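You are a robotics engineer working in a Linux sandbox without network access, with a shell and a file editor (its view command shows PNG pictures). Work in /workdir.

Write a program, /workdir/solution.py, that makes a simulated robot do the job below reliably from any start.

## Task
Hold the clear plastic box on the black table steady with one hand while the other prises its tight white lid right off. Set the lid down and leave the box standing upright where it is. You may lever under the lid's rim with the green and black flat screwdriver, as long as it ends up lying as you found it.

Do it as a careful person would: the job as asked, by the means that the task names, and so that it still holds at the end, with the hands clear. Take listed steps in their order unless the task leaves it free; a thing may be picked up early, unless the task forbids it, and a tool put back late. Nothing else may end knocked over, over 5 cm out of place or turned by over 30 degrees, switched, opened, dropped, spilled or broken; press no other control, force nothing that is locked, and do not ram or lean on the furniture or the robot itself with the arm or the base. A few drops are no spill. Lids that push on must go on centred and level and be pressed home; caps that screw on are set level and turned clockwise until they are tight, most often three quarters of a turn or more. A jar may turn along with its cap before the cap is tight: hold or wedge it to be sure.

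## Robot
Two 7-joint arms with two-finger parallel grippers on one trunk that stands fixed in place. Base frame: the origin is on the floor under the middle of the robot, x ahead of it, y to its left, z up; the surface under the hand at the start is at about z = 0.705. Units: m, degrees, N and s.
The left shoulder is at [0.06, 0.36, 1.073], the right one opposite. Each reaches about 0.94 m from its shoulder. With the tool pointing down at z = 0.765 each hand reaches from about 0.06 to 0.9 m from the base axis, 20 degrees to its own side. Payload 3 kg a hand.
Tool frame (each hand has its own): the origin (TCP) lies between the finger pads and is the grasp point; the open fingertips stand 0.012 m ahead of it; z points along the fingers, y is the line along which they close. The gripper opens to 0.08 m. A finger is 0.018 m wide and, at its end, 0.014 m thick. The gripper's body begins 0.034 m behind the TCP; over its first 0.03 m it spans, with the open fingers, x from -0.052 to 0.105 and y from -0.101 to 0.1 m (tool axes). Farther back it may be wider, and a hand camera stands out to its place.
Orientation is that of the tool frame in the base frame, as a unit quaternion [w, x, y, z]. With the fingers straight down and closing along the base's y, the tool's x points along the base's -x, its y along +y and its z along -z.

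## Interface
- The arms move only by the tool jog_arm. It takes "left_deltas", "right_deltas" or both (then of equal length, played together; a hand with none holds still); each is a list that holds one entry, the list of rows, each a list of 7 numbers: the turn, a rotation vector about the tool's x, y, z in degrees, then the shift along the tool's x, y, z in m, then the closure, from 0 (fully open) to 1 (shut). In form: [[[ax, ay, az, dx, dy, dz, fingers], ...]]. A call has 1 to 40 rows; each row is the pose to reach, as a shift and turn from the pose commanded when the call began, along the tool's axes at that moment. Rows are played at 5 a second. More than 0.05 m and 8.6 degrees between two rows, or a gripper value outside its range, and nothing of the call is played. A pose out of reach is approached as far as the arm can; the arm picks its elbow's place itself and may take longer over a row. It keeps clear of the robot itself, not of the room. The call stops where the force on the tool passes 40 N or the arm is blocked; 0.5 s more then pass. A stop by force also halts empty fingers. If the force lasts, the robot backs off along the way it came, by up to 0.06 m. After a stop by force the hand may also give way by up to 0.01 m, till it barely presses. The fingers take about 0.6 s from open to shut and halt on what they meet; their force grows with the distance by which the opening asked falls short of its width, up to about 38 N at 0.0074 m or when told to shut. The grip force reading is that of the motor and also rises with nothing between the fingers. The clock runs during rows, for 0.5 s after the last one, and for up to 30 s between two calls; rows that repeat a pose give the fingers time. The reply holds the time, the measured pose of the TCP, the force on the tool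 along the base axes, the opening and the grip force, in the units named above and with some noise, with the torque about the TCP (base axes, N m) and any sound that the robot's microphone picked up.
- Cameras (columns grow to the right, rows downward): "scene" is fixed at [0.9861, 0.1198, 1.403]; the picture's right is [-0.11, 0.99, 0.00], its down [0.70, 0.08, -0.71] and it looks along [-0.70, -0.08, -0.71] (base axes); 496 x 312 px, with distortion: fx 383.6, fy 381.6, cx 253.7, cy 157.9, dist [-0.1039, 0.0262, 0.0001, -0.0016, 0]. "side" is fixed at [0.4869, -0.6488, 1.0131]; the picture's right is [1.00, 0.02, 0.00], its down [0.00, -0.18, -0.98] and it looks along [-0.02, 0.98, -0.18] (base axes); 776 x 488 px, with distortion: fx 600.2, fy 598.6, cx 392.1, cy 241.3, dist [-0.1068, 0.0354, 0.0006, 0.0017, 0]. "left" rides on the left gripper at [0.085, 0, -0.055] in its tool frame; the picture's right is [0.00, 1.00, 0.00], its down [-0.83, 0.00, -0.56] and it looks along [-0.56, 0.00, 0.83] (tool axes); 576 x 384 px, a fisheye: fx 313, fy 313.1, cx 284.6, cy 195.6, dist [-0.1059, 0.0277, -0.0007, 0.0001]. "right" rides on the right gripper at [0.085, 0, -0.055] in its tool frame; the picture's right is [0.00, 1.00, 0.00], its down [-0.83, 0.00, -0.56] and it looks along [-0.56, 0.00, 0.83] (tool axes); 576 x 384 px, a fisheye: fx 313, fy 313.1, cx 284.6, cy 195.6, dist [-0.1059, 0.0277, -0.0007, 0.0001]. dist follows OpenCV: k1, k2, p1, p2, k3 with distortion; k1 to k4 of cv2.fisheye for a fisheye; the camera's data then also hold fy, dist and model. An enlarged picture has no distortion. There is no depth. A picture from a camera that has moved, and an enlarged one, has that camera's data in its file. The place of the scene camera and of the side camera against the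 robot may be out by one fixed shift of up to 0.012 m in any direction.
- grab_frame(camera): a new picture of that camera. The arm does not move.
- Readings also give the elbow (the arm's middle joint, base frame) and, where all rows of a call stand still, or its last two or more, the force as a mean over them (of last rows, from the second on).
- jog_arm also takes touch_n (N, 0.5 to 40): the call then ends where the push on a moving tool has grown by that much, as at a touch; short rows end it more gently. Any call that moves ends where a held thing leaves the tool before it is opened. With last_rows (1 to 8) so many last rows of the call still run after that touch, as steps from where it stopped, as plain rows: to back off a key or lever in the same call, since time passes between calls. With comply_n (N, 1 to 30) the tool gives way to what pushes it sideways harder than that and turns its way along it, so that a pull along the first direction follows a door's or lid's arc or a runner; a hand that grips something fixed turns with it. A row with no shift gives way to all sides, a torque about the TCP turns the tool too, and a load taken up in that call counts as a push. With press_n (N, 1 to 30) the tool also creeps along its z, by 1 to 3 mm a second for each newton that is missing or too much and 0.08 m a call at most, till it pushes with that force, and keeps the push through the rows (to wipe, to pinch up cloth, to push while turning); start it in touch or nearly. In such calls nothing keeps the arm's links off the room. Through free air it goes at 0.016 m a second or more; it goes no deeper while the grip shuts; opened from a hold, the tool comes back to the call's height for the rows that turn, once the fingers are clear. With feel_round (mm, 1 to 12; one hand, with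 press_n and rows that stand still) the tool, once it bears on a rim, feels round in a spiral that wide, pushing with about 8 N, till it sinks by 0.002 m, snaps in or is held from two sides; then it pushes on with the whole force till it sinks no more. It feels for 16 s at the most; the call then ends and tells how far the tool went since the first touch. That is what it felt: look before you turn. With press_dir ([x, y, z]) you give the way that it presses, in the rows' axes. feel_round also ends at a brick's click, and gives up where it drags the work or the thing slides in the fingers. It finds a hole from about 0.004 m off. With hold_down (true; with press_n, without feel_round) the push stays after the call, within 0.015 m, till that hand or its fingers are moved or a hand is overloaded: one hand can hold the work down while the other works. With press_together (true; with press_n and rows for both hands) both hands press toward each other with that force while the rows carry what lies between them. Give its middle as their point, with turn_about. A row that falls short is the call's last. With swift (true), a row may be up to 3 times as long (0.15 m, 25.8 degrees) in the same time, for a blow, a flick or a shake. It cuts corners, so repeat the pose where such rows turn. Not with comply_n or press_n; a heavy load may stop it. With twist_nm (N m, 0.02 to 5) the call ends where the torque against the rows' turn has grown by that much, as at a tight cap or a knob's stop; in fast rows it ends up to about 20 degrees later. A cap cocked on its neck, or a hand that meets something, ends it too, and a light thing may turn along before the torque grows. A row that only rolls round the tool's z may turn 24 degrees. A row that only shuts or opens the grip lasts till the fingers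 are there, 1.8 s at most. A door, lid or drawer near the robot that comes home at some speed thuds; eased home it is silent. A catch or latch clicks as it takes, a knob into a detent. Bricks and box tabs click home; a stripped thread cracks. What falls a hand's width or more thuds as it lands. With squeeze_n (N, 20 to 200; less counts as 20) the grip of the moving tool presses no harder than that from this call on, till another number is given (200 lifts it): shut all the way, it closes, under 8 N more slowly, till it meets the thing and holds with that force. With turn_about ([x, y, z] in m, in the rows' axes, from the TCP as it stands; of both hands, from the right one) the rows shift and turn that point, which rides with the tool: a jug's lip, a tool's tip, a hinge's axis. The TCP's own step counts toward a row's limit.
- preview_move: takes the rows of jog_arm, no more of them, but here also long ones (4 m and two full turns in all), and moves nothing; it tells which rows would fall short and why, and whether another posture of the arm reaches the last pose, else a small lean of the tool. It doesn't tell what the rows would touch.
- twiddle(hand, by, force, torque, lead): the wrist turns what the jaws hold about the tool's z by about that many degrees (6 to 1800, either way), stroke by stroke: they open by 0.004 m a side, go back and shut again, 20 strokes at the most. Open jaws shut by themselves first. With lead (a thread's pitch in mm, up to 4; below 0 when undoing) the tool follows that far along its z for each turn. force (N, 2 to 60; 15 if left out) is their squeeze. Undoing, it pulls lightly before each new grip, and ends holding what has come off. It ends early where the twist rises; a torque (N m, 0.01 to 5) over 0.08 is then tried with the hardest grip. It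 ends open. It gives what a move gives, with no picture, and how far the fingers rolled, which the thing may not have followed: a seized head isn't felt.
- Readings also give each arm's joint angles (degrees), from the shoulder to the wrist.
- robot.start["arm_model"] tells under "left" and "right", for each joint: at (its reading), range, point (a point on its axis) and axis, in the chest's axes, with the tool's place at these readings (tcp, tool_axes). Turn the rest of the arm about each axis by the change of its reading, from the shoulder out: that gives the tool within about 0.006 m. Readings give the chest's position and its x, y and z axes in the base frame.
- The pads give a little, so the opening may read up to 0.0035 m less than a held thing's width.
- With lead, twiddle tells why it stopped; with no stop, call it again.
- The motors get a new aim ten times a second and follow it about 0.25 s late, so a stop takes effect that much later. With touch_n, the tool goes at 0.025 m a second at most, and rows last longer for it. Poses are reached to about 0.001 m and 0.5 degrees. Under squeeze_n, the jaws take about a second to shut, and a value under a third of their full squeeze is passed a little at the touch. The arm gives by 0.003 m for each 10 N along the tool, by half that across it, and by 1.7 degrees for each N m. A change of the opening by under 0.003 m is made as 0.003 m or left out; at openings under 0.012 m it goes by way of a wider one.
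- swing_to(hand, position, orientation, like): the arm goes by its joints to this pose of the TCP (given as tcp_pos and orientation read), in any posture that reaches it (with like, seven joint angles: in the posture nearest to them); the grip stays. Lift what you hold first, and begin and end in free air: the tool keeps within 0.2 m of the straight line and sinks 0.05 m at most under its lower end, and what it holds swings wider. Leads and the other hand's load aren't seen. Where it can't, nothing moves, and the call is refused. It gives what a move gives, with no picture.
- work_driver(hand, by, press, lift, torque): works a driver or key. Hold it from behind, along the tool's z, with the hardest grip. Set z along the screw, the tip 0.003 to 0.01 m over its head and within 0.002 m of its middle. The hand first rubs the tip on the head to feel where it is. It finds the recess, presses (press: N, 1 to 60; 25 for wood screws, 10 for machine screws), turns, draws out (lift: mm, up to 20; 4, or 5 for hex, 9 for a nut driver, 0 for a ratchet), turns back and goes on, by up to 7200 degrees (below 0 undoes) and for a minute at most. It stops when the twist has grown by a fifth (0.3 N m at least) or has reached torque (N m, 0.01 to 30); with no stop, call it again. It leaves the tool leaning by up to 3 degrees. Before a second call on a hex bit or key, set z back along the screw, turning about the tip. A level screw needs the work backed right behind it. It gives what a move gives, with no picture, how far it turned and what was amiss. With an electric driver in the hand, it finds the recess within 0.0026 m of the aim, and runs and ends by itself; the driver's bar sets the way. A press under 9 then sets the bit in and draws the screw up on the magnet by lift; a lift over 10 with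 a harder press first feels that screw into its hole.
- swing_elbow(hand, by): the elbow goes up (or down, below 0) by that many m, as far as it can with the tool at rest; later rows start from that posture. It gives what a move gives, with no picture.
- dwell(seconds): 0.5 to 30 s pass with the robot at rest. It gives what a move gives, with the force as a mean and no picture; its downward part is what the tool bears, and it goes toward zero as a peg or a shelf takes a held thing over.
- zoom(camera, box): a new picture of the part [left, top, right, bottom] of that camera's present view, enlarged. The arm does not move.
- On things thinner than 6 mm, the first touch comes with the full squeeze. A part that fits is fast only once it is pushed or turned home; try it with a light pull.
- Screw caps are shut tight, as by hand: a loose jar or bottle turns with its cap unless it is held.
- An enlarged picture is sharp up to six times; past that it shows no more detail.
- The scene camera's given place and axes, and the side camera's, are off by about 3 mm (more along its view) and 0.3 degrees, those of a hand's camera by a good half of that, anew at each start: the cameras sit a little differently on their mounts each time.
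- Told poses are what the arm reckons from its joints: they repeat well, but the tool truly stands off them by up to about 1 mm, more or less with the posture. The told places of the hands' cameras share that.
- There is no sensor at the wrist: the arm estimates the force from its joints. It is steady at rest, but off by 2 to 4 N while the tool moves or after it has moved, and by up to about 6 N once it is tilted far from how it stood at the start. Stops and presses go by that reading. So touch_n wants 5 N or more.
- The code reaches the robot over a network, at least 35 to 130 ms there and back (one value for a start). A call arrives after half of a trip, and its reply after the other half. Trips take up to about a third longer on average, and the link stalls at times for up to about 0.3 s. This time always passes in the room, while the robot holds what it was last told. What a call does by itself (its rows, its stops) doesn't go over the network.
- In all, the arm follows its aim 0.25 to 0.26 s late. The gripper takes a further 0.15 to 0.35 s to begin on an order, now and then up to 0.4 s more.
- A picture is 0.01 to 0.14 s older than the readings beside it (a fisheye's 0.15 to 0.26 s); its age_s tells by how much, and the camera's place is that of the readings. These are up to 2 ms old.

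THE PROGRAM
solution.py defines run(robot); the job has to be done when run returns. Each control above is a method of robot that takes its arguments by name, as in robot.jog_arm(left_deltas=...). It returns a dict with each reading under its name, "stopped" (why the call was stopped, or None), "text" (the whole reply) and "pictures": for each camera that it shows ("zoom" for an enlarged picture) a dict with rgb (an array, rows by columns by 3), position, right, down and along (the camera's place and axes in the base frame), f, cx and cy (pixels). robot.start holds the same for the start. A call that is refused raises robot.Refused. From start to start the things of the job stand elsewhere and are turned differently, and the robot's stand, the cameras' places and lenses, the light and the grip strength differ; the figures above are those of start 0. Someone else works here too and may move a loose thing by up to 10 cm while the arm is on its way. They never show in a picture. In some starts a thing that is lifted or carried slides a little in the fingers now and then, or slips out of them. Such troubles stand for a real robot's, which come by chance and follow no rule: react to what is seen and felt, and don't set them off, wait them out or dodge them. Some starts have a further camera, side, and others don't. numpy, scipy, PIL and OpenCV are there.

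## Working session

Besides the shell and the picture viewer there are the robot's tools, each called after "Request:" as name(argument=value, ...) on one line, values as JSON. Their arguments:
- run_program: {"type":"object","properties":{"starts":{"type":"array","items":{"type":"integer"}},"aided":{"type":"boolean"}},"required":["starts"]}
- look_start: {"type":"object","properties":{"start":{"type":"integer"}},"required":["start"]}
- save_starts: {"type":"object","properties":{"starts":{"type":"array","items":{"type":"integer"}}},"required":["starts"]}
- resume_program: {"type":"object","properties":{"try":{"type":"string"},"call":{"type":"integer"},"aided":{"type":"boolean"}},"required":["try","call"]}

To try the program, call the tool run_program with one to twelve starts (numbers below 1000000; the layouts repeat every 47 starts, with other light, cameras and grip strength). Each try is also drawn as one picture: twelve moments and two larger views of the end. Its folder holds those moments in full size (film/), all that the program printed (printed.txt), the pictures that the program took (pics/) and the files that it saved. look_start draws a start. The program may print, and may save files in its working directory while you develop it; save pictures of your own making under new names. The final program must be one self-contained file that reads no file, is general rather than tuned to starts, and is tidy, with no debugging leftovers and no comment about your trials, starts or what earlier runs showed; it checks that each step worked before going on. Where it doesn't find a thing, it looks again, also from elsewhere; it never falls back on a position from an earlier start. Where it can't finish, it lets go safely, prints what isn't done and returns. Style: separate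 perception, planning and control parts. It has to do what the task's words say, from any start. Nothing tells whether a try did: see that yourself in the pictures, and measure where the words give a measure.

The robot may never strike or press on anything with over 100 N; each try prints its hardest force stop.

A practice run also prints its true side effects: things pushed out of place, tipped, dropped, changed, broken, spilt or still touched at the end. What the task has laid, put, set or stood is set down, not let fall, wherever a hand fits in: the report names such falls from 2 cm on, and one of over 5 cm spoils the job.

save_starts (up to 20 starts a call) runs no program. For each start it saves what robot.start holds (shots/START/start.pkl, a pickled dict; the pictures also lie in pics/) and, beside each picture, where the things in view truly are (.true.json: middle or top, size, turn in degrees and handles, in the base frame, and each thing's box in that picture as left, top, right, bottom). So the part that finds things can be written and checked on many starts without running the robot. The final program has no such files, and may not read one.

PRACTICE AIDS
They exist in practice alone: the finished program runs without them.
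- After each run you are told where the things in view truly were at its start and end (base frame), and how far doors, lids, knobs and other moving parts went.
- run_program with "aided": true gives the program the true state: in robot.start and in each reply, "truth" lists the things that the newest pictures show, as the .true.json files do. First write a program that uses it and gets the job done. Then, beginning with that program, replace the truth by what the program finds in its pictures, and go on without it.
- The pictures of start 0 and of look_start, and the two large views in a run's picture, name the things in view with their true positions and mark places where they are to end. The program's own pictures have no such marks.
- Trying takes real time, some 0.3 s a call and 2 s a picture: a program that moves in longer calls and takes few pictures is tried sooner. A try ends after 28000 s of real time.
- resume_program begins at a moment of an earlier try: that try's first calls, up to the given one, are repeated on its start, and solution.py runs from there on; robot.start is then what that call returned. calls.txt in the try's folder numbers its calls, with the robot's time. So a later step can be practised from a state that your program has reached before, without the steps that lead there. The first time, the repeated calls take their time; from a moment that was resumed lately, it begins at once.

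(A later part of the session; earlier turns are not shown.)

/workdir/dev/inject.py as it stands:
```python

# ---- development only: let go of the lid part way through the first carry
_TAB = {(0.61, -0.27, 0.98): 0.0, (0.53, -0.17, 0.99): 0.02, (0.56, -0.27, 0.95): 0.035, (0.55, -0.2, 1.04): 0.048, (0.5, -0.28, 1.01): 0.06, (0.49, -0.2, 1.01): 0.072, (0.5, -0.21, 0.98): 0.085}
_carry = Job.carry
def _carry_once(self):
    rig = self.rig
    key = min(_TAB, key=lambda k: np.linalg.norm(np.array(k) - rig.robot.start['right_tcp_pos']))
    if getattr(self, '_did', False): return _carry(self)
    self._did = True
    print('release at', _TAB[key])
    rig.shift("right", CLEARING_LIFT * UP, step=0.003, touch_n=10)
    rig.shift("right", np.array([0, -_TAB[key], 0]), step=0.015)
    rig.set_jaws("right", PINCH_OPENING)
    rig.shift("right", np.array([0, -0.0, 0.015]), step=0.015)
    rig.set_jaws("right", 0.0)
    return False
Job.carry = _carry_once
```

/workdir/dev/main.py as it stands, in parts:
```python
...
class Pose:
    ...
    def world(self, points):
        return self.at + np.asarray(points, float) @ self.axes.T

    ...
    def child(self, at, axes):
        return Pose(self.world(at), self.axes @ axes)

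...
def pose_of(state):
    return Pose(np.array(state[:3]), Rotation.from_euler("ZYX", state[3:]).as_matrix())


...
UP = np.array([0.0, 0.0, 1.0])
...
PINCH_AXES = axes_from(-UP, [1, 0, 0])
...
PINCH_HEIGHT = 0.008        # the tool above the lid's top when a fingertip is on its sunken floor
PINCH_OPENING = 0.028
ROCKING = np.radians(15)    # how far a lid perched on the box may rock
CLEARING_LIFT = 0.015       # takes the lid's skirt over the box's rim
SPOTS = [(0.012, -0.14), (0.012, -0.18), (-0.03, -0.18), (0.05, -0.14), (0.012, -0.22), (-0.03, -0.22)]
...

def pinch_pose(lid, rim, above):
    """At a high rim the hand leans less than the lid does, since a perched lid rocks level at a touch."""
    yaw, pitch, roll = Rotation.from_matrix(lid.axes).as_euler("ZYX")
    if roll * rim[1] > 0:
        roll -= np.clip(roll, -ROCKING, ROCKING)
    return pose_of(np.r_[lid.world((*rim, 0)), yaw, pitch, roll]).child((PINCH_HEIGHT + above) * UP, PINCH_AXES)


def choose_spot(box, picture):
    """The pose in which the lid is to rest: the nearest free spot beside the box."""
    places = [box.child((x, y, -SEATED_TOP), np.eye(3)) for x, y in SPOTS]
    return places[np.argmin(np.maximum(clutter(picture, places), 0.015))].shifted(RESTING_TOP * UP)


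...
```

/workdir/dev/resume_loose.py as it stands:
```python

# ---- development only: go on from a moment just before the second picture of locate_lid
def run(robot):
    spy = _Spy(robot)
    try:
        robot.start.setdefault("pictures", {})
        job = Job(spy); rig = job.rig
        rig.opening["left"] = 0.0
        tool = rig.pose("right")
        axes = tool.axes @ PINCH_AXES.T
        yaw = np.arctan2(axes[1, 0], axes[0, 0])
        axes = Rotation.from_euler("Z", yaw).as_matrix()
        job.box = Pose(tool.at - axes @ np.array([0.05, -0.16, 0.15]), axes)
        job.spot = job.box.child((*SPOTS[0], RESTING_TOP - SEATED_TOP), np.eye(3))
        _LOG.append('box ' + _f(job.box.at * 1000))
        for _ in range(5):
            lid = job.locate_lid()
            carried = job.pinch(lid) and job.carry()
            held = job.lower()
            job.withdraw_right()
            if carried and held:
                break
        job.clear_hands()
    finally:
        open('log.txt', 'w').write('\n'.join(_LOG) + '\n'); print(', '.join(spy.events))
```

Request:
resume_program(try="021_start1007", call=55, aided=true)

```text
start 1007: the program ran to its end; ended at 128 s after 17 calls; force stops 0; side effects: none; picture: runs/026_start1007/film.png
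truly, at the start (base frame, m): lidded parts box middle [0.63, 0.068, 0.735], turned 180.0 degrees; lid middle [0.63, 0.068, 0.764], turned 180.0 degrees; long clear terminal cover middle [0.867, -0.256, 0.75], turned 90.0 degrees; plug-in relay middle [0.885, -0.133, 0.767], turned 90.0 degrees; blue wire length middle [0.902, -0.171, 0.767], turned to -0.0 degrees (shut 0.0, open 110.0); board wire middle [0.883, -0.081, 0.77], turned 90.0 degrees; board wire middle [0.906, -0.21, 0.766], turned 90.0 degrees; plug-in relay middle [0.885, -0.321, 0.767], turned 90.0 degrees; right brass pad middle [0.751, 0.284, 0.749], slid to 0.0 (shut 0.0, open 0.0); yellow wire length middle [0.901, -0.113, 0.771], turned to -0.0 degrees (shut 0.0, open 110.0); black wire length middle [0.905, -0.166, 0.761], turned to -0.0 degrees (shut 0.0, open 110.0); fourth rear relay base middle [0.885, -0.19, 0.738], slid to -0.0 (shut 0.0, open 0.0); flat screwdriver middle [0.6, 0.4, 0.72], turned 90.0 degrees; short clear terminal cover middle [0.871, -0.078, 0.75], turned 90.0 degrees; fifth rear relay base middle [0.885, -0.16, 0.738], slid to -0.0 (shut 0.0, open 0.0); sixth rear relay base middle [0.885, -0.133, 0.739], slid to 0.0 (shut 0.0, open 0.0)
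truly, at the end (base frame, m): lidded parts box middle [0.63, 0.068, 0.735], turned 179.0 degrees; lid middle [0.639, -0.071, 0.723], turned 180.0 degrees; eighth rear base third low rear screw middle [0.853, -0.042, 0.733], turned to 0.0 degrees (shut 0.0, open 1440.0); eighth rear base second low rear screw middle [0.853, -0.049, 0.733], turned to 0.0 degrees (shut 0.0, open 1440.0); eighth rear base first low rear screw middle [0.853, -0.056, 0.733], turned to 0.0 degrees (shut 0.0, open 1440.0); eighth rear base fourth high rear screw middle [0.864, -0.038, 0.743], turned to 0.0 degrees (shut 0.0, open 1440.0); eighth rear base third high rear screw middle [0.864, -0.045, 0.743], turned to 0.0 degrees (shut 0.0, open 1440.0); eighth rear base first high rear screw middle [0.864, -0.059, 0.743], turned to 0.0 degrees (shut 0.0, open 1440.0); board wire middle [0.883, -0.081, 0.77], turned 90.0 degrees; short clear terminal cover middle [0.871, -0.078, 0.75], turned 90.0 degrees; seventh rear base third low rear screw middle [0.853, -0.1, 0.733], turned to 0.0 degrees (shut 0.0, open 1440.0); seventh rear base second low rear screw middle [0.853, -0.107, 0.733], turned to 0.0 degrees (shut 0.0, open 1440.0); seventh rear base first low rear screw middle [0.853, -0.114, 0.733], turned to 0.0 degrees (shut 0.0, open 1440.0); yellow wire length middle [0.895, -0.054, 0.767], turned to 0.0 degrees (shut 0.0, open 110.0); eighth rear relay base middle [0.885, -0.049, 0.738], slid to -0.0 (shut 0.0, open 0.0); plug-in relay middle [0.885, -0.133, 0.767], turned 90.0 degrees
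truly, parts that move: blue wire length turns from 0 (shut) to 110 (open) degrees: -0 at the start, -0 to -0 on the way, -0 at the end; right brass pad slides from 0 (shut) to 0 (open) mm: 0 at the start, 0 to 0 on the way, 0 at the end; yellow wire length turns from 0 (shut) to 110 (open) degrees: -0 at the start, -0 to -0 on the way, 0 at the end; black wire length turns from 0 (shut) to 110 (open) degrees: -0 at the start, -0 to -0 on the way, -0 at the end; fourth rear relay base slides from 0 (shut) to 0 (open) mm: -0 at the start, -0 to -0 on the way, -0 at the end; fifth rear relay base slides from 0 (shut) to 0 (open) mm: -0 at the start, -0 to -0 on the way, -0 at the end; sixth rear relay base slides from 0 (shut) to 0 (open) mm: 0 at the start, 0 to 0 on the way, 0 at the end; eighth rear base first high rear screw turns from 0 (shut) to 1440 (open) degrees: 0 at the start, 0 to 0 on the way, 0 at the end
locate_lid, pinch, carry, lower
```

```bash
cd /workdir && cat dev/main.py dev/inject.py dev/debug.py > solution.py && python -m py_compile solution.py && echo ok; for k in 20 21 23 24 25 26; do head -1 runs/016_start$k/printed.txt; done; diff <(tail -30 runs/016_start21/solution.py) <(tail -30 solution.py) | head -40
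```

```text
ok
release at 0.02
release at 0.035
release at 0.048
release at 0.06
release at 0.072
release at 0.085
0a1,17
>             return o
>         return call
> def _wrap(name):
>     fn = Job.__dict__[name]
>     def g(self, *a, **k):
>         r = fn(self, *a, **k)
>         txt = _f(np.r_[r[:3]*1000, np.degrees(r[3:])]) if isinstance(r, np.ndarray) else (_f(r.at*1000) + ' z ' + _f(r.axes[:, 2], 2) if isinstance(r, Pose) else str(r))
>         _LOG.append(f'      -> {name} {txt}')
>         self.rig.robot.events.append(name + ('' if r is True or not (r is None or r is False) else '=' + str(r)))
>         return r
>     setattr(Job, name, g)
> for _n in ('overlook', 'grip_box', 'prise', 'pinch', 'carry', 'lower', 'locate_lid'): _wrap(_n)
> _fit = fit_outline
> def fit_outline(shape, pictures, state, free, **kw):
>     st, q = _fit(shape, pictures, state, free, **kw)
>     if _sys._getframe(1).f_code.co_name in Job.__dict__ or (q > 0.6 and free is not FLAT):
>         _LOG.append(f'      fit {_f(np.r_[st[:3]*1000, np.degrees(st[3:])])} q{q:.2f}')
14,30d30
< 
< # ---- development only: let go of the lid part way through the first carry
< _TAB = {(0.61, -0.27, 0.98): 0.0, (0.53, -0.17, 0.99): 0.02, (0.56, -0.27, 0.95): 0.035, (0.55, -0.2, 1.04): 0.048, (0.5, -0.28, 1.01): 0.06, (0.49, -0.2, 1.01): 0.072, (0.5, -0.21, 0.98): 0.085}
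< _carry = Job.carry
< def _carry_once(self):
<     rig = self.rig
<     key = min(_TAB, key=lambda k: np.linalg.norm(np.array(k) - rig.robot.start['right_tcp_pos']))
<     if getattr(self, '_did', False): return _carry(self)
<     self._did = True
<     print('release at', _TAB[key])
<     rig.shift("right", CLEARING_LIFT * UP, step=0.003, touch_n=10)
<     rig.shift("right", np.array([0, -_TAB[key], 0]), step=0.015)
<     rig.set_jaws("right", PINCH_OPENING)
<     rig.shift("right", np.array([0, -0.0, 0.015]), step=0.015)
<     rig.set_jaws("right", 0.0)
<     return False
< Job.carry = _carry_once
```

Request:
run_program(starts=[21,23,24,25,26], aided=true)

```text
start 21: the program ran to its end; ended at 87 s after 51 calls; force stops 0; side effects: none; picture: runs/027_start21/film.png
truly, at the start (base frame, m): lidded parts box middle [0.58, 0.059, 0.735], turned -180.0 degrees; lid middle [0.58, 0.059, 0.764], turned -180.0 degrees; long clear terminal cover middle [0.817, -0.305, 0.75], turned 90.0 degrees; right brass pad middle [0.701, 0.275, 0.749], slid to 0.0 (shut 0.0, open 0.0); plug-in relay middle [0.835, -0.183, 0.767], turned 90.0 degrees; plug-in relay middle [0.835, -0.371, 0.767], turned 90.0 degrees; left brass pad middle [0.701, 0.319, 0.749], slid to 0.0 (shut 0.0, open 0.0); board wire middle [0.856, -0.259, 0.766], turned 90.0 degrees; blue wire length middle [0.853, -0.221, 0.767], turned to -0.0 degrees (shut 0.0, open 110.0); fourth rear relay base middle [0.835, -0.239, 0.738], slid to -0.0 (shut 0.0, open 0.0); flat screwdriver middle [0.55, 0.35, 0.72], turned 90.0 degrees; fifth rear relay base middle [0.835, -0.209, 0.738], slid to -0.0 (shut 0.0, open 0.0); board wire middle [0.833, -0.131, 0.77], turned 90.0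 degrees; black wire length middle [0.855, -0.216, 0.761], turned to -0.0 degrees (shut 0.0, open 110.0); board wire middle [0.859, -0.315, 0.757], turned 90.0 degrees; sixth rear relay base middle [0.835, -0.183, 0.739], slid to 0.0 (shut 0.0, open 0.0)
truly, at the end (base frame, m): lidded parts box middle [0.581, 0.06, 0.735], turned 180.0 degrees; lid middle [0.594, -0.079, 0.723], turned -180.0 degrees; eighth rear base third low rear screw middle [0.804, -0.091, 0.733], turned to 0.0 degrees (shut 0.0, open 1440.0); eighth rear base fourth high rear screw middle [0.815, -0.088, 0.743], turned to 0.0 degrees (shut 0.0, open 1440.0); eighth rear base second low rear screw middle [0.804, -0.098, 0.733], turned to 0.0 degrees (shut 0.0, open 1440.0); eighth rear base third high rear screw middle [0.815, -0.095, 0.743], turned to 0.0 degrees (shut 0.0, open 1440.0); eighth rear base first low rear screw middle [0.804, -0.105, 0.733], turned to 0.0 degrees (shut 0.0, open 1440.0); eighth rear base second high rear screw middle [0.815, -0.102, 0.743], turned to 0.0 degrees (shut 0.0, open 1440.0); eighth rear base first high rear screw middle [0.815, -0.109, 0.743], turned to 0.0 degrees (shut 0.0, open 1440.0); board wire middle [0.833, -0.131, 0.77], turned 90.0 degrees; short clear terminal cover middle [0.821, -0.127, 0.75], turned 90.0 degrees; yellow wire length middle [0.845, -0.104, 0.767], turned to 0.0 degrees (shut 0.0, open 110.0); eighth rear relay base middle [0.835, -0.098, 0.738], slid to -0.0 (shut 0.0, open 0.0); black wire length middle [0.804, 0.072, 0.707], turned to 0.0 degrees (shut 0.0, open 110.0); plug-in relay middle [0.835, -0.183, 0.767], turned 90.0 degrees; yellow wire length middle [0.851, -0.162, 0.771], turned to -0.0 degrees (shut 0.0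, open 110.0)
truly, parts that move: right brass pad slides from 0 (shut) to 0 (open) mm: 0 at the start, 0 to 0 on the way, 0 at the end; left brass pad slides from 0 (shut) to 0 (open) mm: 0 at the start, 0 to 0 on the way, 0 at the end; blue wire length turns from 0 (shut) to 110 (open) degrees: -0 at the start, -0 to -0 on the way, 0 at the end; fourth rear relay base slides from 0 (shut) to 0 (open) mm: -0 at the start, -0 to -0 on the way, -0 at the end; fifth rear relay base slides from 0 (shut) to 0 (open) mm: -0 at the start, -0 to -0 on the way, -0 at the end; black wire length turns from 0 (shut) to 110 (open) degrees: -0 at the start, -0 to -0 on the way, 0 at the end; sixth rear relay base slides from 0 (shut) to 0 (open) mm: 0 at the start, 0 to 0 on the way, 0 at the end; yellow wire length turns from 0 (shut) to 110 (open) degrees: -0 at the start, -0 to -0 on the way, 0 at the end
release at 0.035
Done: the lid lies on the table and the box stands open in its place.
overlook, grip_box, prise:pop, prise, pinch, carry=False, lower=False, locate_lid, pinch, carry, lower

start 23: the program ran to its end; ended at 92 s after 55 calls; force stops 0; side effects: none; picture: runs/027_start23/film.png
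truly, at the start (base frame, m): lidded parts box middle [0.55, 0.1, 0.735], turned -180.0 degrees; lid middle [0.55, 0.1, 0.764], turned -180.0 degrees; flat screwdriver middle [0.6, 0.35, 0.72], turned 90.0 degrees; right brass pad middle [0.671, 0.316, 0.749], slid to 0.0 (shut 0.0, open 0.0); left brass pad middle [0.671, 0.36, 0.749], slid to 0.0 (shut 0.0, open 0.0); test button middle [0.711, 0.357, 0.752], slid to -0.0 (shut 0.0, open 0.003); tester relay base middle [0.705, 0.402, 0.76], slid to 0.0 (shut 0.0, open 0.0); tester dial middle [0.671, 0.454, 0.757], turned to 0.0 degrees (shut 0.0, open 80.0); relay tester middle [0.705, 0.39, 0.726], turned 90.0 degrees; nine volt battery middle [0.741, 0.452, 0.773], turned 90.0 degrees; battery holder middle [0.741, 0.452, 0.753], slid to 0.0 (shut 0.0, open 0.0); plug-in relay middle [0.666, 0.55, 0.718], turned 98.0 degrees; plug-in relay middle [0.885, -0.183, 0.767], turned 90.0 degrees; board wire middle [0.883, -0.131, 0.77], turned 90.0 degrees; short clear terminal cover middle [0.871, -0.127, 0.75], turned 90.0 degrees; plug-in relay middle [0.703, 0.552, 0.718], turned 99.0 degrees
truly, at the end (base frame, m): lidded parts box middle [0.551, 0.101, 0.735], turned 180.0 degrees; lid middle [0.561, -0.038, 0.723], turned -180.0 degrees; flat screwdriver middle [0.6, 0.35, 0.72], turned 90.0 degrees; black wire length middle [0.854, 0.072, 0.707], turned to 0.0 degrees (shut 0.0, open 110.0); right brass pad middle [0.671, 0.316, 0.749], slid to 0.0 (shut 0.0, open 0.0); blue wire length middle [0.843, 0.135, 0.707], turned to 0.0 degrees (shut 0.0, open 110.0); short clear terminal cover middle [0.871, -0.127, 0.75], turned 90.0 degrees; board wire middle [0.883, -0.131, 0.77], turned 90.0 degrees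; yellow wire length middle [0.895, -0.104, 0.767], turned to 0.0 degrees (shut 0.0, open 110.0); black wire length middle [0.881, 0.049, 0.709], turned to 0.0 degrees (shut 0.0, open 110.0); eighth rear relay base middle [0.885, -0.098, 0.738], slid to -0.0 (shut 0.0, open 0.0); blue wire length middle [0.868, 0.11, 0.707], turned to 0.0 degrees (shut 0.0, open 110.0); black wire length middle [0.882, 0.055, 0.707], turned to 0.0 degrees (shut 0.0, open 110.0); left brass pad middle [0.671, 0.36, 0.749], slid to 0.0 (shut 0.0, open 0.0); fork lead middle [0.894, 0.085, 0.706], turned 90.0 degrees; plug-in relay middle [0.885, -0.183, 0.767], turned 90.0 degrees
truly, parts that move: right brass pad slides from 0 (shut) to 0 (open) mm: 0 at the start, 0 to 0 on the way, 0 at the end; left brass pad slides from 0 (shut) to 0 (open) mm: 0 at the start, 0 to 0 on the way, 0 at the end; test button slides from 0 (shut) to 3 (open) mm: -0 at the start, -0 to -0 on the way, -0 at the end; tester relay base slides from 0 (shut) to 0 (open) mm: 0 at the start, 0 to 0 on the way, 0 at the end; tester dial turns from 0 (shut) to 80 (open) degrees: 0 at the start, 0 to 0 on the way, 0 at the end; battery holder slides from 0 (shut) to 0 (open) mm: 0 at the start, 0 to 0 on the way, 0 at the end; yellow wire length turns from 0 (shut) to 110 (open) degrees: -0 at the start, -0 to -0 on the way, 0 at the end; blue wire length turns from 0 (shut) to 110 (open) degrees: -0 at the start, -0 to -0 on the way, 0 at the end
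release at 0.048
Done: the lid lies on the table and the box stands open in its place.
overlook, grip_box, prise:pop, prise, pinch, carry=False, lower=False, locate_lid, pinch, carry, lower

start 24: the program ran to its end; ended at 84 s after 52 calls; force stops 0; side effects: none; picture: runs/027_start24/film.png
truly, at the start (base frame, m): lidded parts box middle [0.582, 0.05, 0.735], turned -180.0 degrees; lid middle [0.582, 0.05, 0.764], turned -180.0 degrees; flat screwdriver middle [0.6, 0.3, 0.72], turned 90.0 degrees; right brass pad middle [0.703, 0.266, 0.749], slid to 0.0 (shut 0.0, open 0.0); left brass pad middle [0.703, 0.31, 0.749], slid to 0.0 (shut 0.0, open 0.0); test button middle [0.743, 0.307, 0.752], slid to -0.0 (shut 0.0, open 0.003); tester dial middle [0.703, 0.404, 0.757], turned to 0.0 degrees (shut 0.0, open 80.0); tester relay base middle [0.737, 0.352, 0.76], slid to 0.0 (shut 0.0, open 0.0); relay tester middle [0.737, 0.34, 0.726], turned 90.0 degrees; nine volt battery middle [0.773, 0.402, 0.773], turned 90.0 degrees; battery holder middle [0.773, 0.402, 0.753], slid to 0.0 (shut 0.0, open 0.0)
truly, at the end (base frame, m): lidded parts box middle [0.582, 0.051, 0.735], turned 180.0 degrees; lid middle [0.6, -0.089, 0.723], turned -180.0 degrees; flat screwdriver middle [0.6, 0.3, 0.72], turned 90.0 degrees; black wire length middle [0.854, 0.022, 0.707], turned to 0.0 degrees (shut 0.0, open 110.0); short clear terminal cover middle [0.871, -0.177, 0.75], turned 90.0 degrees; board wire middle [0.883, -0.181, 0.77], turned 90.0 degrees; blue wire length middle [0.843, 0.085, 0.707], turned to 0.0 degrees (shut 0.0, open 110.0); yellow wire length middle [0.895, -0.154, 0.767], turned to 0.0 degrees (shut 0.0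, open 110.0); eighth rear relay base middle [0.885, -0.148, 0.738], slid to -0.0 (shut 0.0, open 0.0); black wire length middle [0.881, -0.001, 0.709], turned to 0.0 degrees (shut 0.0, open 110.0); right brass pad middle [0.703, 0.266, 0.749], slid to 0.0 (shut 0.0, open 0.0); plug-in relay middle [0.885, -0.233, 0.767], turned 90.0 degrees; seventh rear relay base middle [0.885, -0.206, 0.738], slid to -0.0 (shut 0.0, open 0.0); yellow wire length middle [0.921, -0.029, 0.717], turned to 0.0 degrees (shut 0.0, open 110.0); sixth rear relay base middle [0.885, -0.233, 0.739], slid to 0.0 (shut 0.0, open 0.0); black wire length middle [0.924, -0.056, 0.709], turned to 0.0 degrees (shut 0.0, open 110.0)
truly, parts that move: right brass pad slides from 0 (shut) to 0 (open) mm: 0 at the start, 0 to 0 on the way, 0 at the end; left brass pad slides from 0 (shut) to 0 (open) mm: 0 at the start, 0 to 0 on the way, 0 at the end; test button slides from 0 (shut) to 3 (open) mm: -0 at the start, -0 to -0 on the way, -0 at the end; tester dial turns from 0 (shut) to 80 (open) degrees: 0 at the start, 0 to 0 on the way, 0 at the end; tester relay base slides from 0 (shut) to 0 (open) mm: 0 at the start, 0 to 0 on the way, 0 at the end; battery holder slides from 0 (shut) to 0 (open) mm: 0 at the start, 0 to 0 on the way, 0 at the end; blue wire length turns from 0 (shut) to 110 (open) degrees: 0 at the start, 0 to 0 on the way, 0 at the end; black wire length turns from 0 (shut) to 110 (open) degrees: 0 at the start, 0 to 0 on the way, 0 at the end
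release at 0.06
Done: the lid lies on the table and the box stands open in its place.
overlook, grip_box, prise:pop, prise, pinch, carry=False, lower=False, locate_lid, pinch, carry, lower

start 25: the program ran to its end; ended at 109 s after 66 calls; force stops 0; side effects: none; picture: runs/027_start25/film.png
truly, at the start (base frame, m): lidded parts box middle [0.63, 0.054, 0.735], turned 180.0 degrees; lid middle [0.63, 0.054, 0.764], turned 180.0 degrees; flat screwdriver middle [0.6, 0.35, 0.72], turned 90.0 degrees; right brass pad middle [0.751, 0.27, 0.749], slid to 0.0 (shut 0.0, open 0.0); left brass pad middle [0.751, 0.314, 0.749], slid to 0.0 (shut 0.0, open 0.0); test button middle [0.791, 0.311, 0.752], slid to -0.0 (shut 0.0, open 0.003); tester relay base middle [0.785, 0.356, 0.76], slid to 0.0 (shut 0.0, open 0.0); tester dial middle [0.751, 0.408, 0.757], turned to 0.0 degrees (shut 0.0, open 80.0); relay tester middle [0.785, 0.344, 0.726], turned 90.0 degrees; nine volt battery middle [0.821, 0.406, 0.773], turned 90.0 degrees; blue wire length middle [0.843, 0.134, 0.707], turned to 0.0 degrees (shut 0.0, open 110.0); battery holder middle [0.821, 0.406, 0.753], slid to 0.0 (shut 0.0, open 0.0)
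truly, at the end (base frame, m): lidded parts box middle [0.63, 0.055, 0.735], turned 180.0 degrees; lid middle [0.642, -0.085, 0.723], turned -180.0 degrees; board wire middle [0.883, -0.131, 0.77], turned 90.0 degrees; seventh rear base third low rear screw middle [0.853, -0.15, 0.733], turned to 0.0 degrees (shut 0.0, open 1440.0); eighth rear base first low rear screw middle [0.853, -0.106, 0.733], turned to 0.0 degrees (shut 0.0, open 1440.0); seventh rear base second low rear screw middle [0.853, -0.157, 0.733], turned to 0.0 degrees (shut 0.0, open 1440.0); eighth rear base second low rear screw middle [0.853, -0.099, 0.733], turned to 0.0 degrees (shut 0.0, open 1440.0); seventh rear base first low rear screw middle [0.853, -0.164, 0.733], turned to 0.0 degrees (shut 0.0, open 1440.0); eighth rear base third low rear screw middle [0.853, -0.092, 0.733], turned to 0.0 degrees (shut 0.0, open 1440.0); seventh rear base fourth high rear screw middle [0.864, -0.146, 0.743], turned to 0.0 degrees (shut 0.0, open 1440.0); short clear terminal cover middle [0.871, -0.128, 0.75], turned 90.0 degrees; seventh rear base third high rear screw middle [0.864, -0.153, 0.743], turned to 0.0 degrees (shut 0.0, open 1440.0); eighth rear base second high rear screw middle [0.864, -0.102, 0.743], turned to 0.0 degrees (shut 0.0, open 1440.0); seventh rear base second high rear screw middle [0.864, -0.16, 0.743], turned to 0.0 degrees (shut 0.0, open 1440.0); seventh rear base first high rear screw middle [0.864, -0.167, 0.743], turned to 0.0 degrees (shut 0.0, open 1440.0); sixth rear base second low rear screw middle [0.853, -0.179, 0.733], turned to 0.0 degrees (shut 0.0, open 1440.0)
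truly, parts that move: right brass pad slides from 0 (shut) to 0 (open) mm: 0 at the start, 0 to 0 on the way, 0 at the end; left brass pad slides from 0 (shut) to 0 (open) mm: 0 at the start, 0 to 0 on the way, 0 at the end; test button slides from 0 (shut) to 3 (open) mm: -0 at the start, -0 to -0 on the way, -0 at the end; tester relay base slides from 0 (shut) to 0 (open) mm: 0 at the start, 0 to 0 on the way, 0 at the end; tester dial turns from 0 (shut) to 80 (open) degrees: 0 at the start, 0 to 0 on the way, 0 at the end; blue wire length turns from 0 (shut) to 110 (open) degrees: 0 at the start, 0 to 0 on the way, 0 at the end; battery holder slides from 0 (shut) to 0 (open) mm: 0 at the start, 0 to 0 on the way, 0 at the end; blue wire length turns from 0 (shut) to 110 (open) degrees: 0 at the start, 0 to 0 on the way, 0 at the end
release at 0.072
Done: the lid lies on the table and the box stands open in its place.
overlook, grip_box, prise:pop, prise, pinch, carry=False, lower=False, locate_lid, pinch, carry:STOP  4 (right hand): the held thing left the tool; the comma, carry=False, lower=False, locate_lid, pinch, carry, lower

start 26: the program ran to its end; ended at 87 s after 54 calls; force stops 0; side effects: none; picture: runs/027_start26/film.png
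truly, at the start (base frame, m): lidded parts box middle [0.63, 0.055, 0.735], turned -180.0 degrees; lid middle [0.63, 0.055, 0.764], turned -180.0 degrees; flat screwdriver middle [0.6, 0.35, 0.72], turned 90.0 degrees; right brass pad middle [0.751, 0.271, 0.749], slid to 0.0 (shut 0.0, open 0.0); left brass pad middle [0.751, 0.315, 0.749], slid to 0.0 (shut 0.0, open 0.0); test button middle [0.791, 0.312, 0.752], slid to -0.0 (shut 0.0, open 0.003); tester relay base middle [0.785, 0.357, 0.76], slid to 0.0 (shut 0.0, open 0.0); tester dial middle [0.751, 0.409, 0.757], turned to 0.0 degrees (shut 0.0, open 80.0); relay tester middle [0.785, 0.345, 0.726], turned 90.0 degrees; plug-in relay middle [0.885, -0.183, 0.767], turned 90.0 degrees; board wire middle [0.883, -0.131, 0.77], turned 90.0 degrees; nine volt battery middle [0.821, 0.407, 0.773], turned 90.0 degrees; long clear terminal cover middle [0.867, -0.305, 0.75], turned 90.0 degrees; short clear terminal cover middle [0.871, -0.127, 0.75], turned 90.0 degrees
truly, at the end (base frame, m): lidded parts box middle [0.63, 0.056, 0.735], turned 180.0 degrees; lid middle [0.641, -0.085, 0.723], turned 180.0 degrees; board wire middle [0.883, -0.131, 0.77], turned 90.0 degrees; seventh rear base third low rear screw middle [0.854, -0.149, 0.733], turned to 0.0 degrees (shut 0.0, open 1440.0); eighth rear base first low rear screw middle [0.854, -0.105, 0.733], turned to 0.0 degrees (shut 0.0, open 1440.0); seventh rear base second low rear screw middle [0.854, -0.156, 0.733], turned to 0.0 degrees (shut 0.0, open 1440.0); eighth rear base second low rear screw middle [0.854, -0.098, 0.733], turned to 0.0 degrees (shut 0.0, open 1440.0); seventh rear base first low rear screw middle [0.854, -0.163, 0.733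], turned to 0.0 degrees (shut 0.0, open 1440.0); eighth rear base third low rear screw middle [0.854, -0.091, 0.733], turned to 0.0 degrees (shut 0.0, open 1440.0); seventh rear base fourth high rear screw middle [0.865, -0.146, 0.743], turned to 0.0 degrees (shut 0.0, open 1440.0); eighth rear base first high rear screw middle [0.865, -0.109, 0.743], turned to 0.0 degrees (shut 0.0, open 1440.0); short clear terminal cover middle [0.871, -0.127, 0.75], turned 90.0 degrees; seventh rear base third high rear screw middle [0.865, -0.153, 0.743], turned to 0.0 degrees (shut 0.0, open 1440.0); eighth rear base second high rear screw middle [0.865, -0.102, 0.743], turned to 0.0 degrees (shut 0.0, open 1440.0); seventh rear base second high rear screw middle [0.865, -0.16, 0.743], turned to 0.0 degrees (shut 0.0, open 1440.0); eighth rear base third high rear screw middle [0.865, -0.095, 0.743], turned to 0.0 degrees (shut 0.0, open 1440.0)
truly, parts that move: right brass pad slides from 0 (shut) to 0 (open) mm: 0 at the start, 0 to 0 on the way, 0 at the end; left brass pad slides from 0 (shut) to 0 (open) mm: 0 at the start, 0 to 0 on the way, 0 at the end; test button slides from 0 (shut) to 3 (open) mm: -0 at the start, -0 to -0 on the way, -0 at the end; tester relay base slides from 0 (shut) to 0 (open) mm: 0 at the start, 0 to 0 on the way, 0 at the end; tester dial turns from 0 (shut) to 80 (open) degrees: 0 at the start, 0 to 0 on the way, 0 at the end; blue wire length turns from 0 (shut) to 110 (open) degrees: 0 at the start, 0 to 0 on the way, 0 at the end; black wire length turns from 0 (shut) to 110 (open) degrees: 0 at the start, 0 to 0 on the way, 0 at the end; blue wire length turns from 0 (shut) to 110 (open) degrees: 0 at the start, 0 to 0 on the way, 0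 at the end
release at 0.085
Done: the lid lies on the table and the box stands open in its place.
overlook, grip_box, prise:pop, prise, pinch, carry=False, lower=False, locate_lid, pinch, carry, lower
```

```bash
cd /workdir && for k in 21 23 24 25 26; do echo "== $k"; grep -E -A12 "> locate_lid" runs/027_start$k/log.txt | grep -E "locate_lid [0-9]|^ *[0-9]+ (pinch|carry|lower)" | sed -E 's/jog_ [^|]*\|//; s/stopped in row ([0-9]+) \(right hand\): the force on the tool changed by as much as was asked; the/touch\1/' | cut -c1-175; done; cp dev/main.py solution.py
```

```text
== 21
      -> locate_lid 601.8 -24.4 749.7 z 0.07 -0.66 0.75
 37 pinch       610.2 -17.9 830.5 F -0 -0 -3 w28.1   lidd[581, 60, 735]y180t0 lid[602, -18, 743]y-172t40
 38 pinch       608.1 -1.6 799.5 F 0 0 -1 w28.1   lidd[581, 60, 735]y180t0 lid[602, -18, 743]y-172t40
 39 pinch       607.9 8.4 780.6 F -0 -2 -1 w28.1  touch31 lidd[581, 60, 735]y180t0 lid[604, -17, 743]y-172t40
 40 pinch       608.8 8.1 784.4 F -1 -2 5 w11.3   lidd[581, 60, 735]y180t0 lid[605, -19, 745]y-172t37
 41 carry       607.7 8.0 795.1 F 0 -1 -2 w11.2   lidd[581, 60, 735]y180t0 lid[604, -19, 757]y-172t35
 42 carry       601.0 -37.1 751.6 F -0 0 -0 w11.1   lidd[581, 60, 735]y180t0 lid[593, -78, 729]y-180t8
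 43 lower       601.4 -36.8 739.9 F -1 0 1 w10.7  touch15 lidd[581, 60, 735]y180t0 lid[594, -79, 723]y-180t0
== 23
      -> locate_lid 573.7 19.4 747.2 z 0.10 -0.66 0.75
 41 pinch       583.9 27.0 827.1 F 0 0 2 w28.2   lidd[551, 100, 735]y180t0 lid[571, 24, 743]y-172t41
 42 pinch       580.7 41.5 796.6 F 0 -1 -0 w28.2   lidd[551, 100, 735]y180t0 lid[572, 24, 743]y-172t40
 43 pinch       579.8 50.1 781.6 F 0 0 1 w28.2  touch26 lidd[551, 101, 735]y180t0 lid[573, 23, 743]y-172t40
 44 pinch       580.7 49.8 783.5 F 1 -0 4 w11.8   lidd[551, 101, 735]y180t0 lid[573, 24, 743]y-172t40
 45 carry       580.0 49.1 796.1 F 0 -0 -2 w11.8   lidd[551, 100, 735]y180t0 lid[572, 23, 756]y-172t40
 46 carry       572.1 5.5 751.7 F 1 -1 1 w11.6   lidd[551, 100, 735]y180t0 lid[562, -35, 728]y-180t11
 47 lower       572.1 5.4 740.2 F -0 -1 3 w11.0  touch16 lidd[551, 100, 735]y180t0 lid[562, -37, 724]y-180t0
== 24
      -> locate_lid 594.3 -34.5 747.4 z 0.16 -0.68 0.72
 38 pinch       607.0 -29.9 827.9 F 0 1 1 w28.1   lidd[582, 51, 735]y180t0 lid[598, -31, 743]y-173t40
 39 pinch       601.6 -13.1 797.6 F -0 0 2 w28.1   lidd[582, 51, 735]y180t0 lid[598, -31, 743]y-173t40
 40 pinch       600.0 -4.7 782.8 F -1 1 2 w28.1  touch27 lidd[582, 51, 735]y180t0 lid[599, -31, 743]y-172t40
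 41 pinch       600.7 -4.9 784.5 F 1 1 3 w11.2   lidd[582, 51, 735]y180t0 lid[601, -30, 744]y-170t39
 42 carry       600.2 -5.4 797.5 F -1 1 -1 w11.2   lidd[582, 51, 735]y180t0 lid[601, -31, 757]y-170t38
 43 carry       602.7 -46.4 751.7 F 0 0 -0 w11.2   lidd[582, 51, 735]y180t0 lid[600, -88, 730]y180t8
 44 lower       602.8 -46.2 740.5 F 1 0 2 w10.8  touch14 lidd[582, 51, 735]y180t0 lid[600, -89, 724]y-180t0
== 25
      -> locate_lid 646.9 -35.1 748.1 z 0.09 -0.63 0.77
 39 pinch       655.9 -25.4 828.2 F 0 0 0 w27.9   lidd[630, 54, 735]y-180t0 lid[646, -29, 743]y-172t40
 40 pinch       653.4 -10.9 796.3 F 0 -0 1 w27.9   lidd[630, 54, 735]y-180t0 lid[646, -29, 743]y-172t40
 41 pinch       653.6 -2.0 779.8 F -1 -1 2 w27.9  touch28 lidd[630, 55, 735]y-180t0 lid[646, -28, 743]y-172t40
 42 pinch       654.3 -2.7 783.2 F -1 -2 7 w11.9   lidd[630, 55, 735]y-180t0 lid[648, -30, 743]y-172t40
 43 carry       653.1 -2.4 794.6 F -1 -1 1 w11.9   lidd[630, 55, 735]y-180t0 lid[646, -30, 754]y-172t39
 44 carry       649.8 -39.7 795.0 F -0 -1 0 w0.0  stopped in row 4 (right hand): the held thing left the tool; the commanded pose is now the lidd[630, 55, 735]y-180t0 lid[654,
      -> locate_lid 653.6 -42.3 732.9 z -0.01 0.01 1.00
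 52 pinch       668.0 -85.3 791.1 F -0 -1 -1 w28.2   lidd[630, 55, 735]y-180t0 lid[654, -41, 723]y-174t0
 53 pinch       667.1 -83.8 756.8 F 0 -1 0 w28.2   lidd[630, 55, 735]y-180t0 lid[654, -41, 723]y-174t0
 54 pinch       667.9 -83.4 740.1 F 1 -1 1 w28.2  touch26 lidd[630, 55, 735]y-180t0 lid[654, -41, 723]y-174t0
 55 pinch       667.9 -83.4 740.1 F 1 -0 0 w11.0   lidd[630, 55, 735]y-180t0 lid[654, -42, 723]y-174t0
 56 carry       667.8 -84.3 755.0 F 0 -1 -1 w11.0   lidd[630, 55, 735]y-180t0 lid[655, -43, 738]y-174t0
 57 carry       650.7 -128.3 751.2 F 0 1 -0 w11.0   lidd[630, 55, 735]y-180t0 lid[641, -86, 734]y-180t0
 58 lower       651.7 -127.5 740.3 F -0 -1 2 w11.0  touch16 lidd[630, 55, 735]y-180t0 lid[642, -85, 724]y-180t0
== 26
      -> locate_lid 645.3 -80.1 731.0 z 0.02 -0.01 1.00
 40 pinch       638.6 -124.8 789.2 F 1 2 1 w28.3   lidd[630, 56, 735]y-180t0 lid[645, -81, 723]y157t0
 41 pinch       638.1 -123.7 754.2 F 1 -1 2 w28.3   lidd[630, 56, 735]y-180t0 lid[645, -81, 723]y157t0
 42 pinch       637.8 -123.2 741.1 F -0 3 0 w28.3  touch21 lidd[630, 56, 735]y-180t0 lid[645, -80, 723]y157t0
 43 pinch       637.8 -124.0 741.2 F -0 2 0 w10.9   lidd[630, 56, 735]y-180t0 lid[645, -82, 724]y157t1
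 44 carry       637.2 -123.5 755.8 F 1 1 -0 w10.9   lidd[630, 56, 735]y-180t0 lid[644, -81, 738]y157t1
 45 carry       650.8 -127.4 751.3 F 1 1 -0 w10.9   lidd[630, 55, 735]y-180t0 lid[641, -86, 734]y180t1
 46 lower       651.3 -127.5 740.8 F -0 1 1 w10.9  touch14 lidd[630, 56, 735]y-180t0 lid[641, -86, 724]y180t1
```

```bash
cd /workdir && python - <<'EOF'
s = open('dev/main.py').read()
old = s[s.index('def pinch_pose(lid, rim, above):'):s.index('def choose_spot')]
new = '''def pinch_pose(lid, rim, above):
    """A lid perched on the box rocks level when its high rim is touched, so the hand stays level there."""
    yaw, pitch, roll = Rotation.from_matrix(lid.axes).as_euler("ZYX")
    if roll * rim[1] > 0 and abs(roll) < PERCHED_ROLL:
        roll = 0.0
    return pose_of(np.r_[lid.world((*rim, 0)), yaw, pitch, roll]).child((PINCH_HEIGHT + above) * UP, PINCH_AXES)


'''
s = s.replace(old, new)
old = 'ROCKING = np.radians(15)    # how far a lid perched on the box may rock\n'
assert old in s
s = s.replace(old, 'PERCHED_ROLL = np.radians(18)     # a steeper lid is propped up and does not rock\n')
open('dev/main.py', 'w').write(s)
EOF
diff dev/main_v2.py dev/main.py; for k in 20 21 23 24 25 26; do echo "016/$k: $(tail -1 runs/016_start$k/printed.txt | cut -c1-260)"; done; grep -h "> locate_lid" runs/01[4-9]*/log.txt | awk '{print $(NF-1)}' | sort -n | tr '\n' ' '; cat dev/main.py dev/debug.py dev/resume_loose.py > solution.py && python -m py_compile solution.py && echo ok
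```

```text
349a350
> PERCHED_ROLL = np.radians(18)     # a steeper lid is propped up and does not rock
374c375,379
<     return lid.child((*rim, PINCH_HEIGHT + above), PINCH_AXES)
---
>     """A lid perched on the box rocks level when its high rim is touched, so the hand stays level there."""
>     yaw, pitch, roll = Rotation.from_matrix(lid.axes).as_euler("ZYX")
>     if roll * rim[1] > 0 and abs(roll) < PERCHED_ROLL:
>         roll = 0.0
>     return pose_of(np.r_[lid.world((*rim, 0)), yaw, pitch, roll]).child((PINCH_HEIGHT + above) * UP, PINCH_AXES)
596c601
<         rig.move("right", pinch_pose(lid, self.rim, -0.009), step=0.0008, touch_n=5)
---
>         rig.move("right", pinch_pose(lid, self.rim, -0.014), step=0.0008, touch_n=5)
016/20: overlook, grip_box, prise:pop, prise, pinch, lower=False, locate_lid, pinch, carry, lower
016/21: overlook, grip_box, prise:pop, prise, pinch, lower=False, locate_lid, pinch, carry:STOP  1 (right hand): the held thing left the tool; the comma, carry=False, lower=False, locate_lid, pinch, carry, lower
016/23: overlook, grip_box, prise:pop, prise, pinch, lower=False, locate_lid, pinch, carry, lower
016/24: overlook, grip_box, prise:pop, prise, pinch, lower=False, locate_lid, pinch, carry, lower
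016/25: overlook, grip_box, prise:pop, prise, pinch, lower=False, locate_lid, pinch, carry:STOP  8 (right hand): the held thing left the tool; the comma, carry=False, lower=False, locate_lid, pinch, carry, lower
016/26: overlook, grip_box, prise:pop, prise, pinch, lower=False, locate_lid, pinch=False, lower=False, locate_lid, pinch=False, lower=False, locate_lid, pinch, carry, lower
-0.71 -0.70 -0.69 -0.69 -0.68 -0.68 -0.68 -0.67 -0.66 -0.66 -0.66 -0.66 -0.65 -0.65 -0.65 -0.65 -0.65 -0.65 -0.65 -0.65 -0.65 -0.65 -0.64 -0.64 -0.63 -0.63 -0.58 -0.37 -0.36 -0.34 -0.28 -0.28 -0.22 -0.19 -0.04 -0.02 -0.01 -0.01 0.00 0.00 0.00 0.02 ok
```

Request:
resume_program(try="021_start1007", call=33, aided=true)

```text
start 1007: the program ran to its end; ended at 87 s after 17 calls; force stops 0; side effects: none; picture: runs/028_start1007/film.png
truly, at the start (base frame, m): lidded parts box middle [0.63, 0.068, 0.735], turned 180.0 degrees; lid middle [0.63, 0.068, 0.764], turned 180.0 degrees; long clear terminal cover middle [0.867, -0.256, 0.75], turned 90.0 degrees; plug-in relay middle [0.885, -0.133, 0.767], turned 90.0 degrees; blue wire length middle [0.902, -0.171, 0.767], turned to -0.0 degrees (shut 0.0, open 110.0); board wire middle [0.883, -0.081, 0.77], turned 90.0 degrees; board wire middle [0.906, -0.21, 0.766], turned 90.0 degrees; plug-in relay middle [0.885, -0.321, 0.767], turned 90.0 degrees; right brass pad middle [0.751, 0.284, 0.749], slid to 0.0 (shut 0.0, open 0.0); yellow wire length middle [0.901, -0.113, 0.771], turned to -0.0 degrees (shut 0.0, open 110.0); black wire length middle [0.905, -0.166, 0.761], turned to -0.0 degrees (shut 0.0, open 110.0); fourth rear relay base middle [0.885, -0.19, 0.738], slid to -0.0 (shut 0.0, open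 0.0); flat screwdriver middle [0.6, 0.4, 0.72], turned 90.0 degrees; short clear terminal cover middle [0.871, -0.078, 0.75], turned 90.0 degrees; fifth rear relay base middle [0.885, -0.16, 0.738], slid to -0.0 (shut 0.0, open 0.0); sixth rear relay base middle [0.885, -0.133, 0.739], slid to 0.0 (shut 0.0, open 0.0)
truly, at the end (base frame, m): lidded parts box middle [0.63, 0.069, 0.735], turned 179.0 degrees; lid middle [0.637, -0.073, 0.723], turned 179.0 degrees; eighth rear base third low rear screw middle [0.853, -0.042, 0.733], turned to 0.0 degrees (shut 0.0, open 1440.0); eighth rear base second low rear screw middle [0.853, -0.049, 0.733], turned to 0.0 degrees (shut 0.0, open 1440.0); eighth rear base first low rear screw middle [0.853, -0.056, 0.733], turned to 0.0 degrees (shut 0.0, open 1440.0); eighth rear base fourth high rear screw middle [0.864, -0.038, 0.743], turned to 0.0 degrees (shut 0.0, open 1440.0); eighth rear base third high rear screw middle [0.864, -0.045, 0.743], turned to 0.0 degrees (shut 0.0, open 1440.0); eighth rear base second high rear screw middle [0.864, -0.052, 0.743], turned to 0.0 degrees (shut 0.0, open 1440.0); eighth rear base first high rear screw middle [0.864, -0.059, 0.743], turned to 0.0 degrees (shut 0.0, open 1440.0); board wire middle [0.883, -0.081, 0.77], turned 90.0 degrees; short clear terminal cover middle [0.871, -0.078, 0.75], turned 90.0 degrees; seventh rear base third low rear screw middle [0.853, -0.1, 0.733], turned to 0.0 degrees (shut 0.0, open 1440.0); seventh rear base fourth high rear screw middle [0.864, -0.096, 0.743], turned to 0.0 degrees (shut 0.0, open 1440.0); seventh rear base second low rear screw middle [0.853, -0.107, 0.733], turned to 0.0 degrees (shut 0.0, open 1440.0); seventh rear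 base third high rear screw middle [0.864, -0.103, 0.743], turned to 0.0 degrees (shut 0.0, open 1440.0); seventh rear base first low rear screw middle [0.853, -0.114, 0.733], turned to 0.0 degrees (shut 0.0, open 1440.0)
truly, parts that move: blue wire length turns from 0 (shut) to 110 (open) degrees: -0 at the start, -0 to -0 on the way, -0 at the end; right brass pad slides from 0 (shut) to 0 (open) mm: 0 at the start, 0 to 0 on the way, 0 at the end; yellow wire length turns from 0 (shut) to 110 (open) degrees: -0 at the start, -0 to -0 on the way, 0 at the end; black wire length turns from 0 (shut) to 110 (open) degrees: -0 at the start, -0 to -0 on the way, -0 at the end; fourth rear relay base slides from 0 (shut) to 0 (open) mm: -0 at the start, -0 to -0 on the way, -0 at the end; fifth rear relay base slides from 0 (shut) to 0 (open) mm: -0 at the start, -0 to -0 on the way, -0 at the end; sixth rear relay base slides from 0 (shut) to 0 (open) mm: 0 at the start, 0 to 0 on the way, 0 at the end; eighth rear base first low rear screw turns from 0 (shut) to 1440 (open) degrees: 0 at the start, 0 to 0 on the way, 0 at the end
locate_lid, pinch, carry, lower
```

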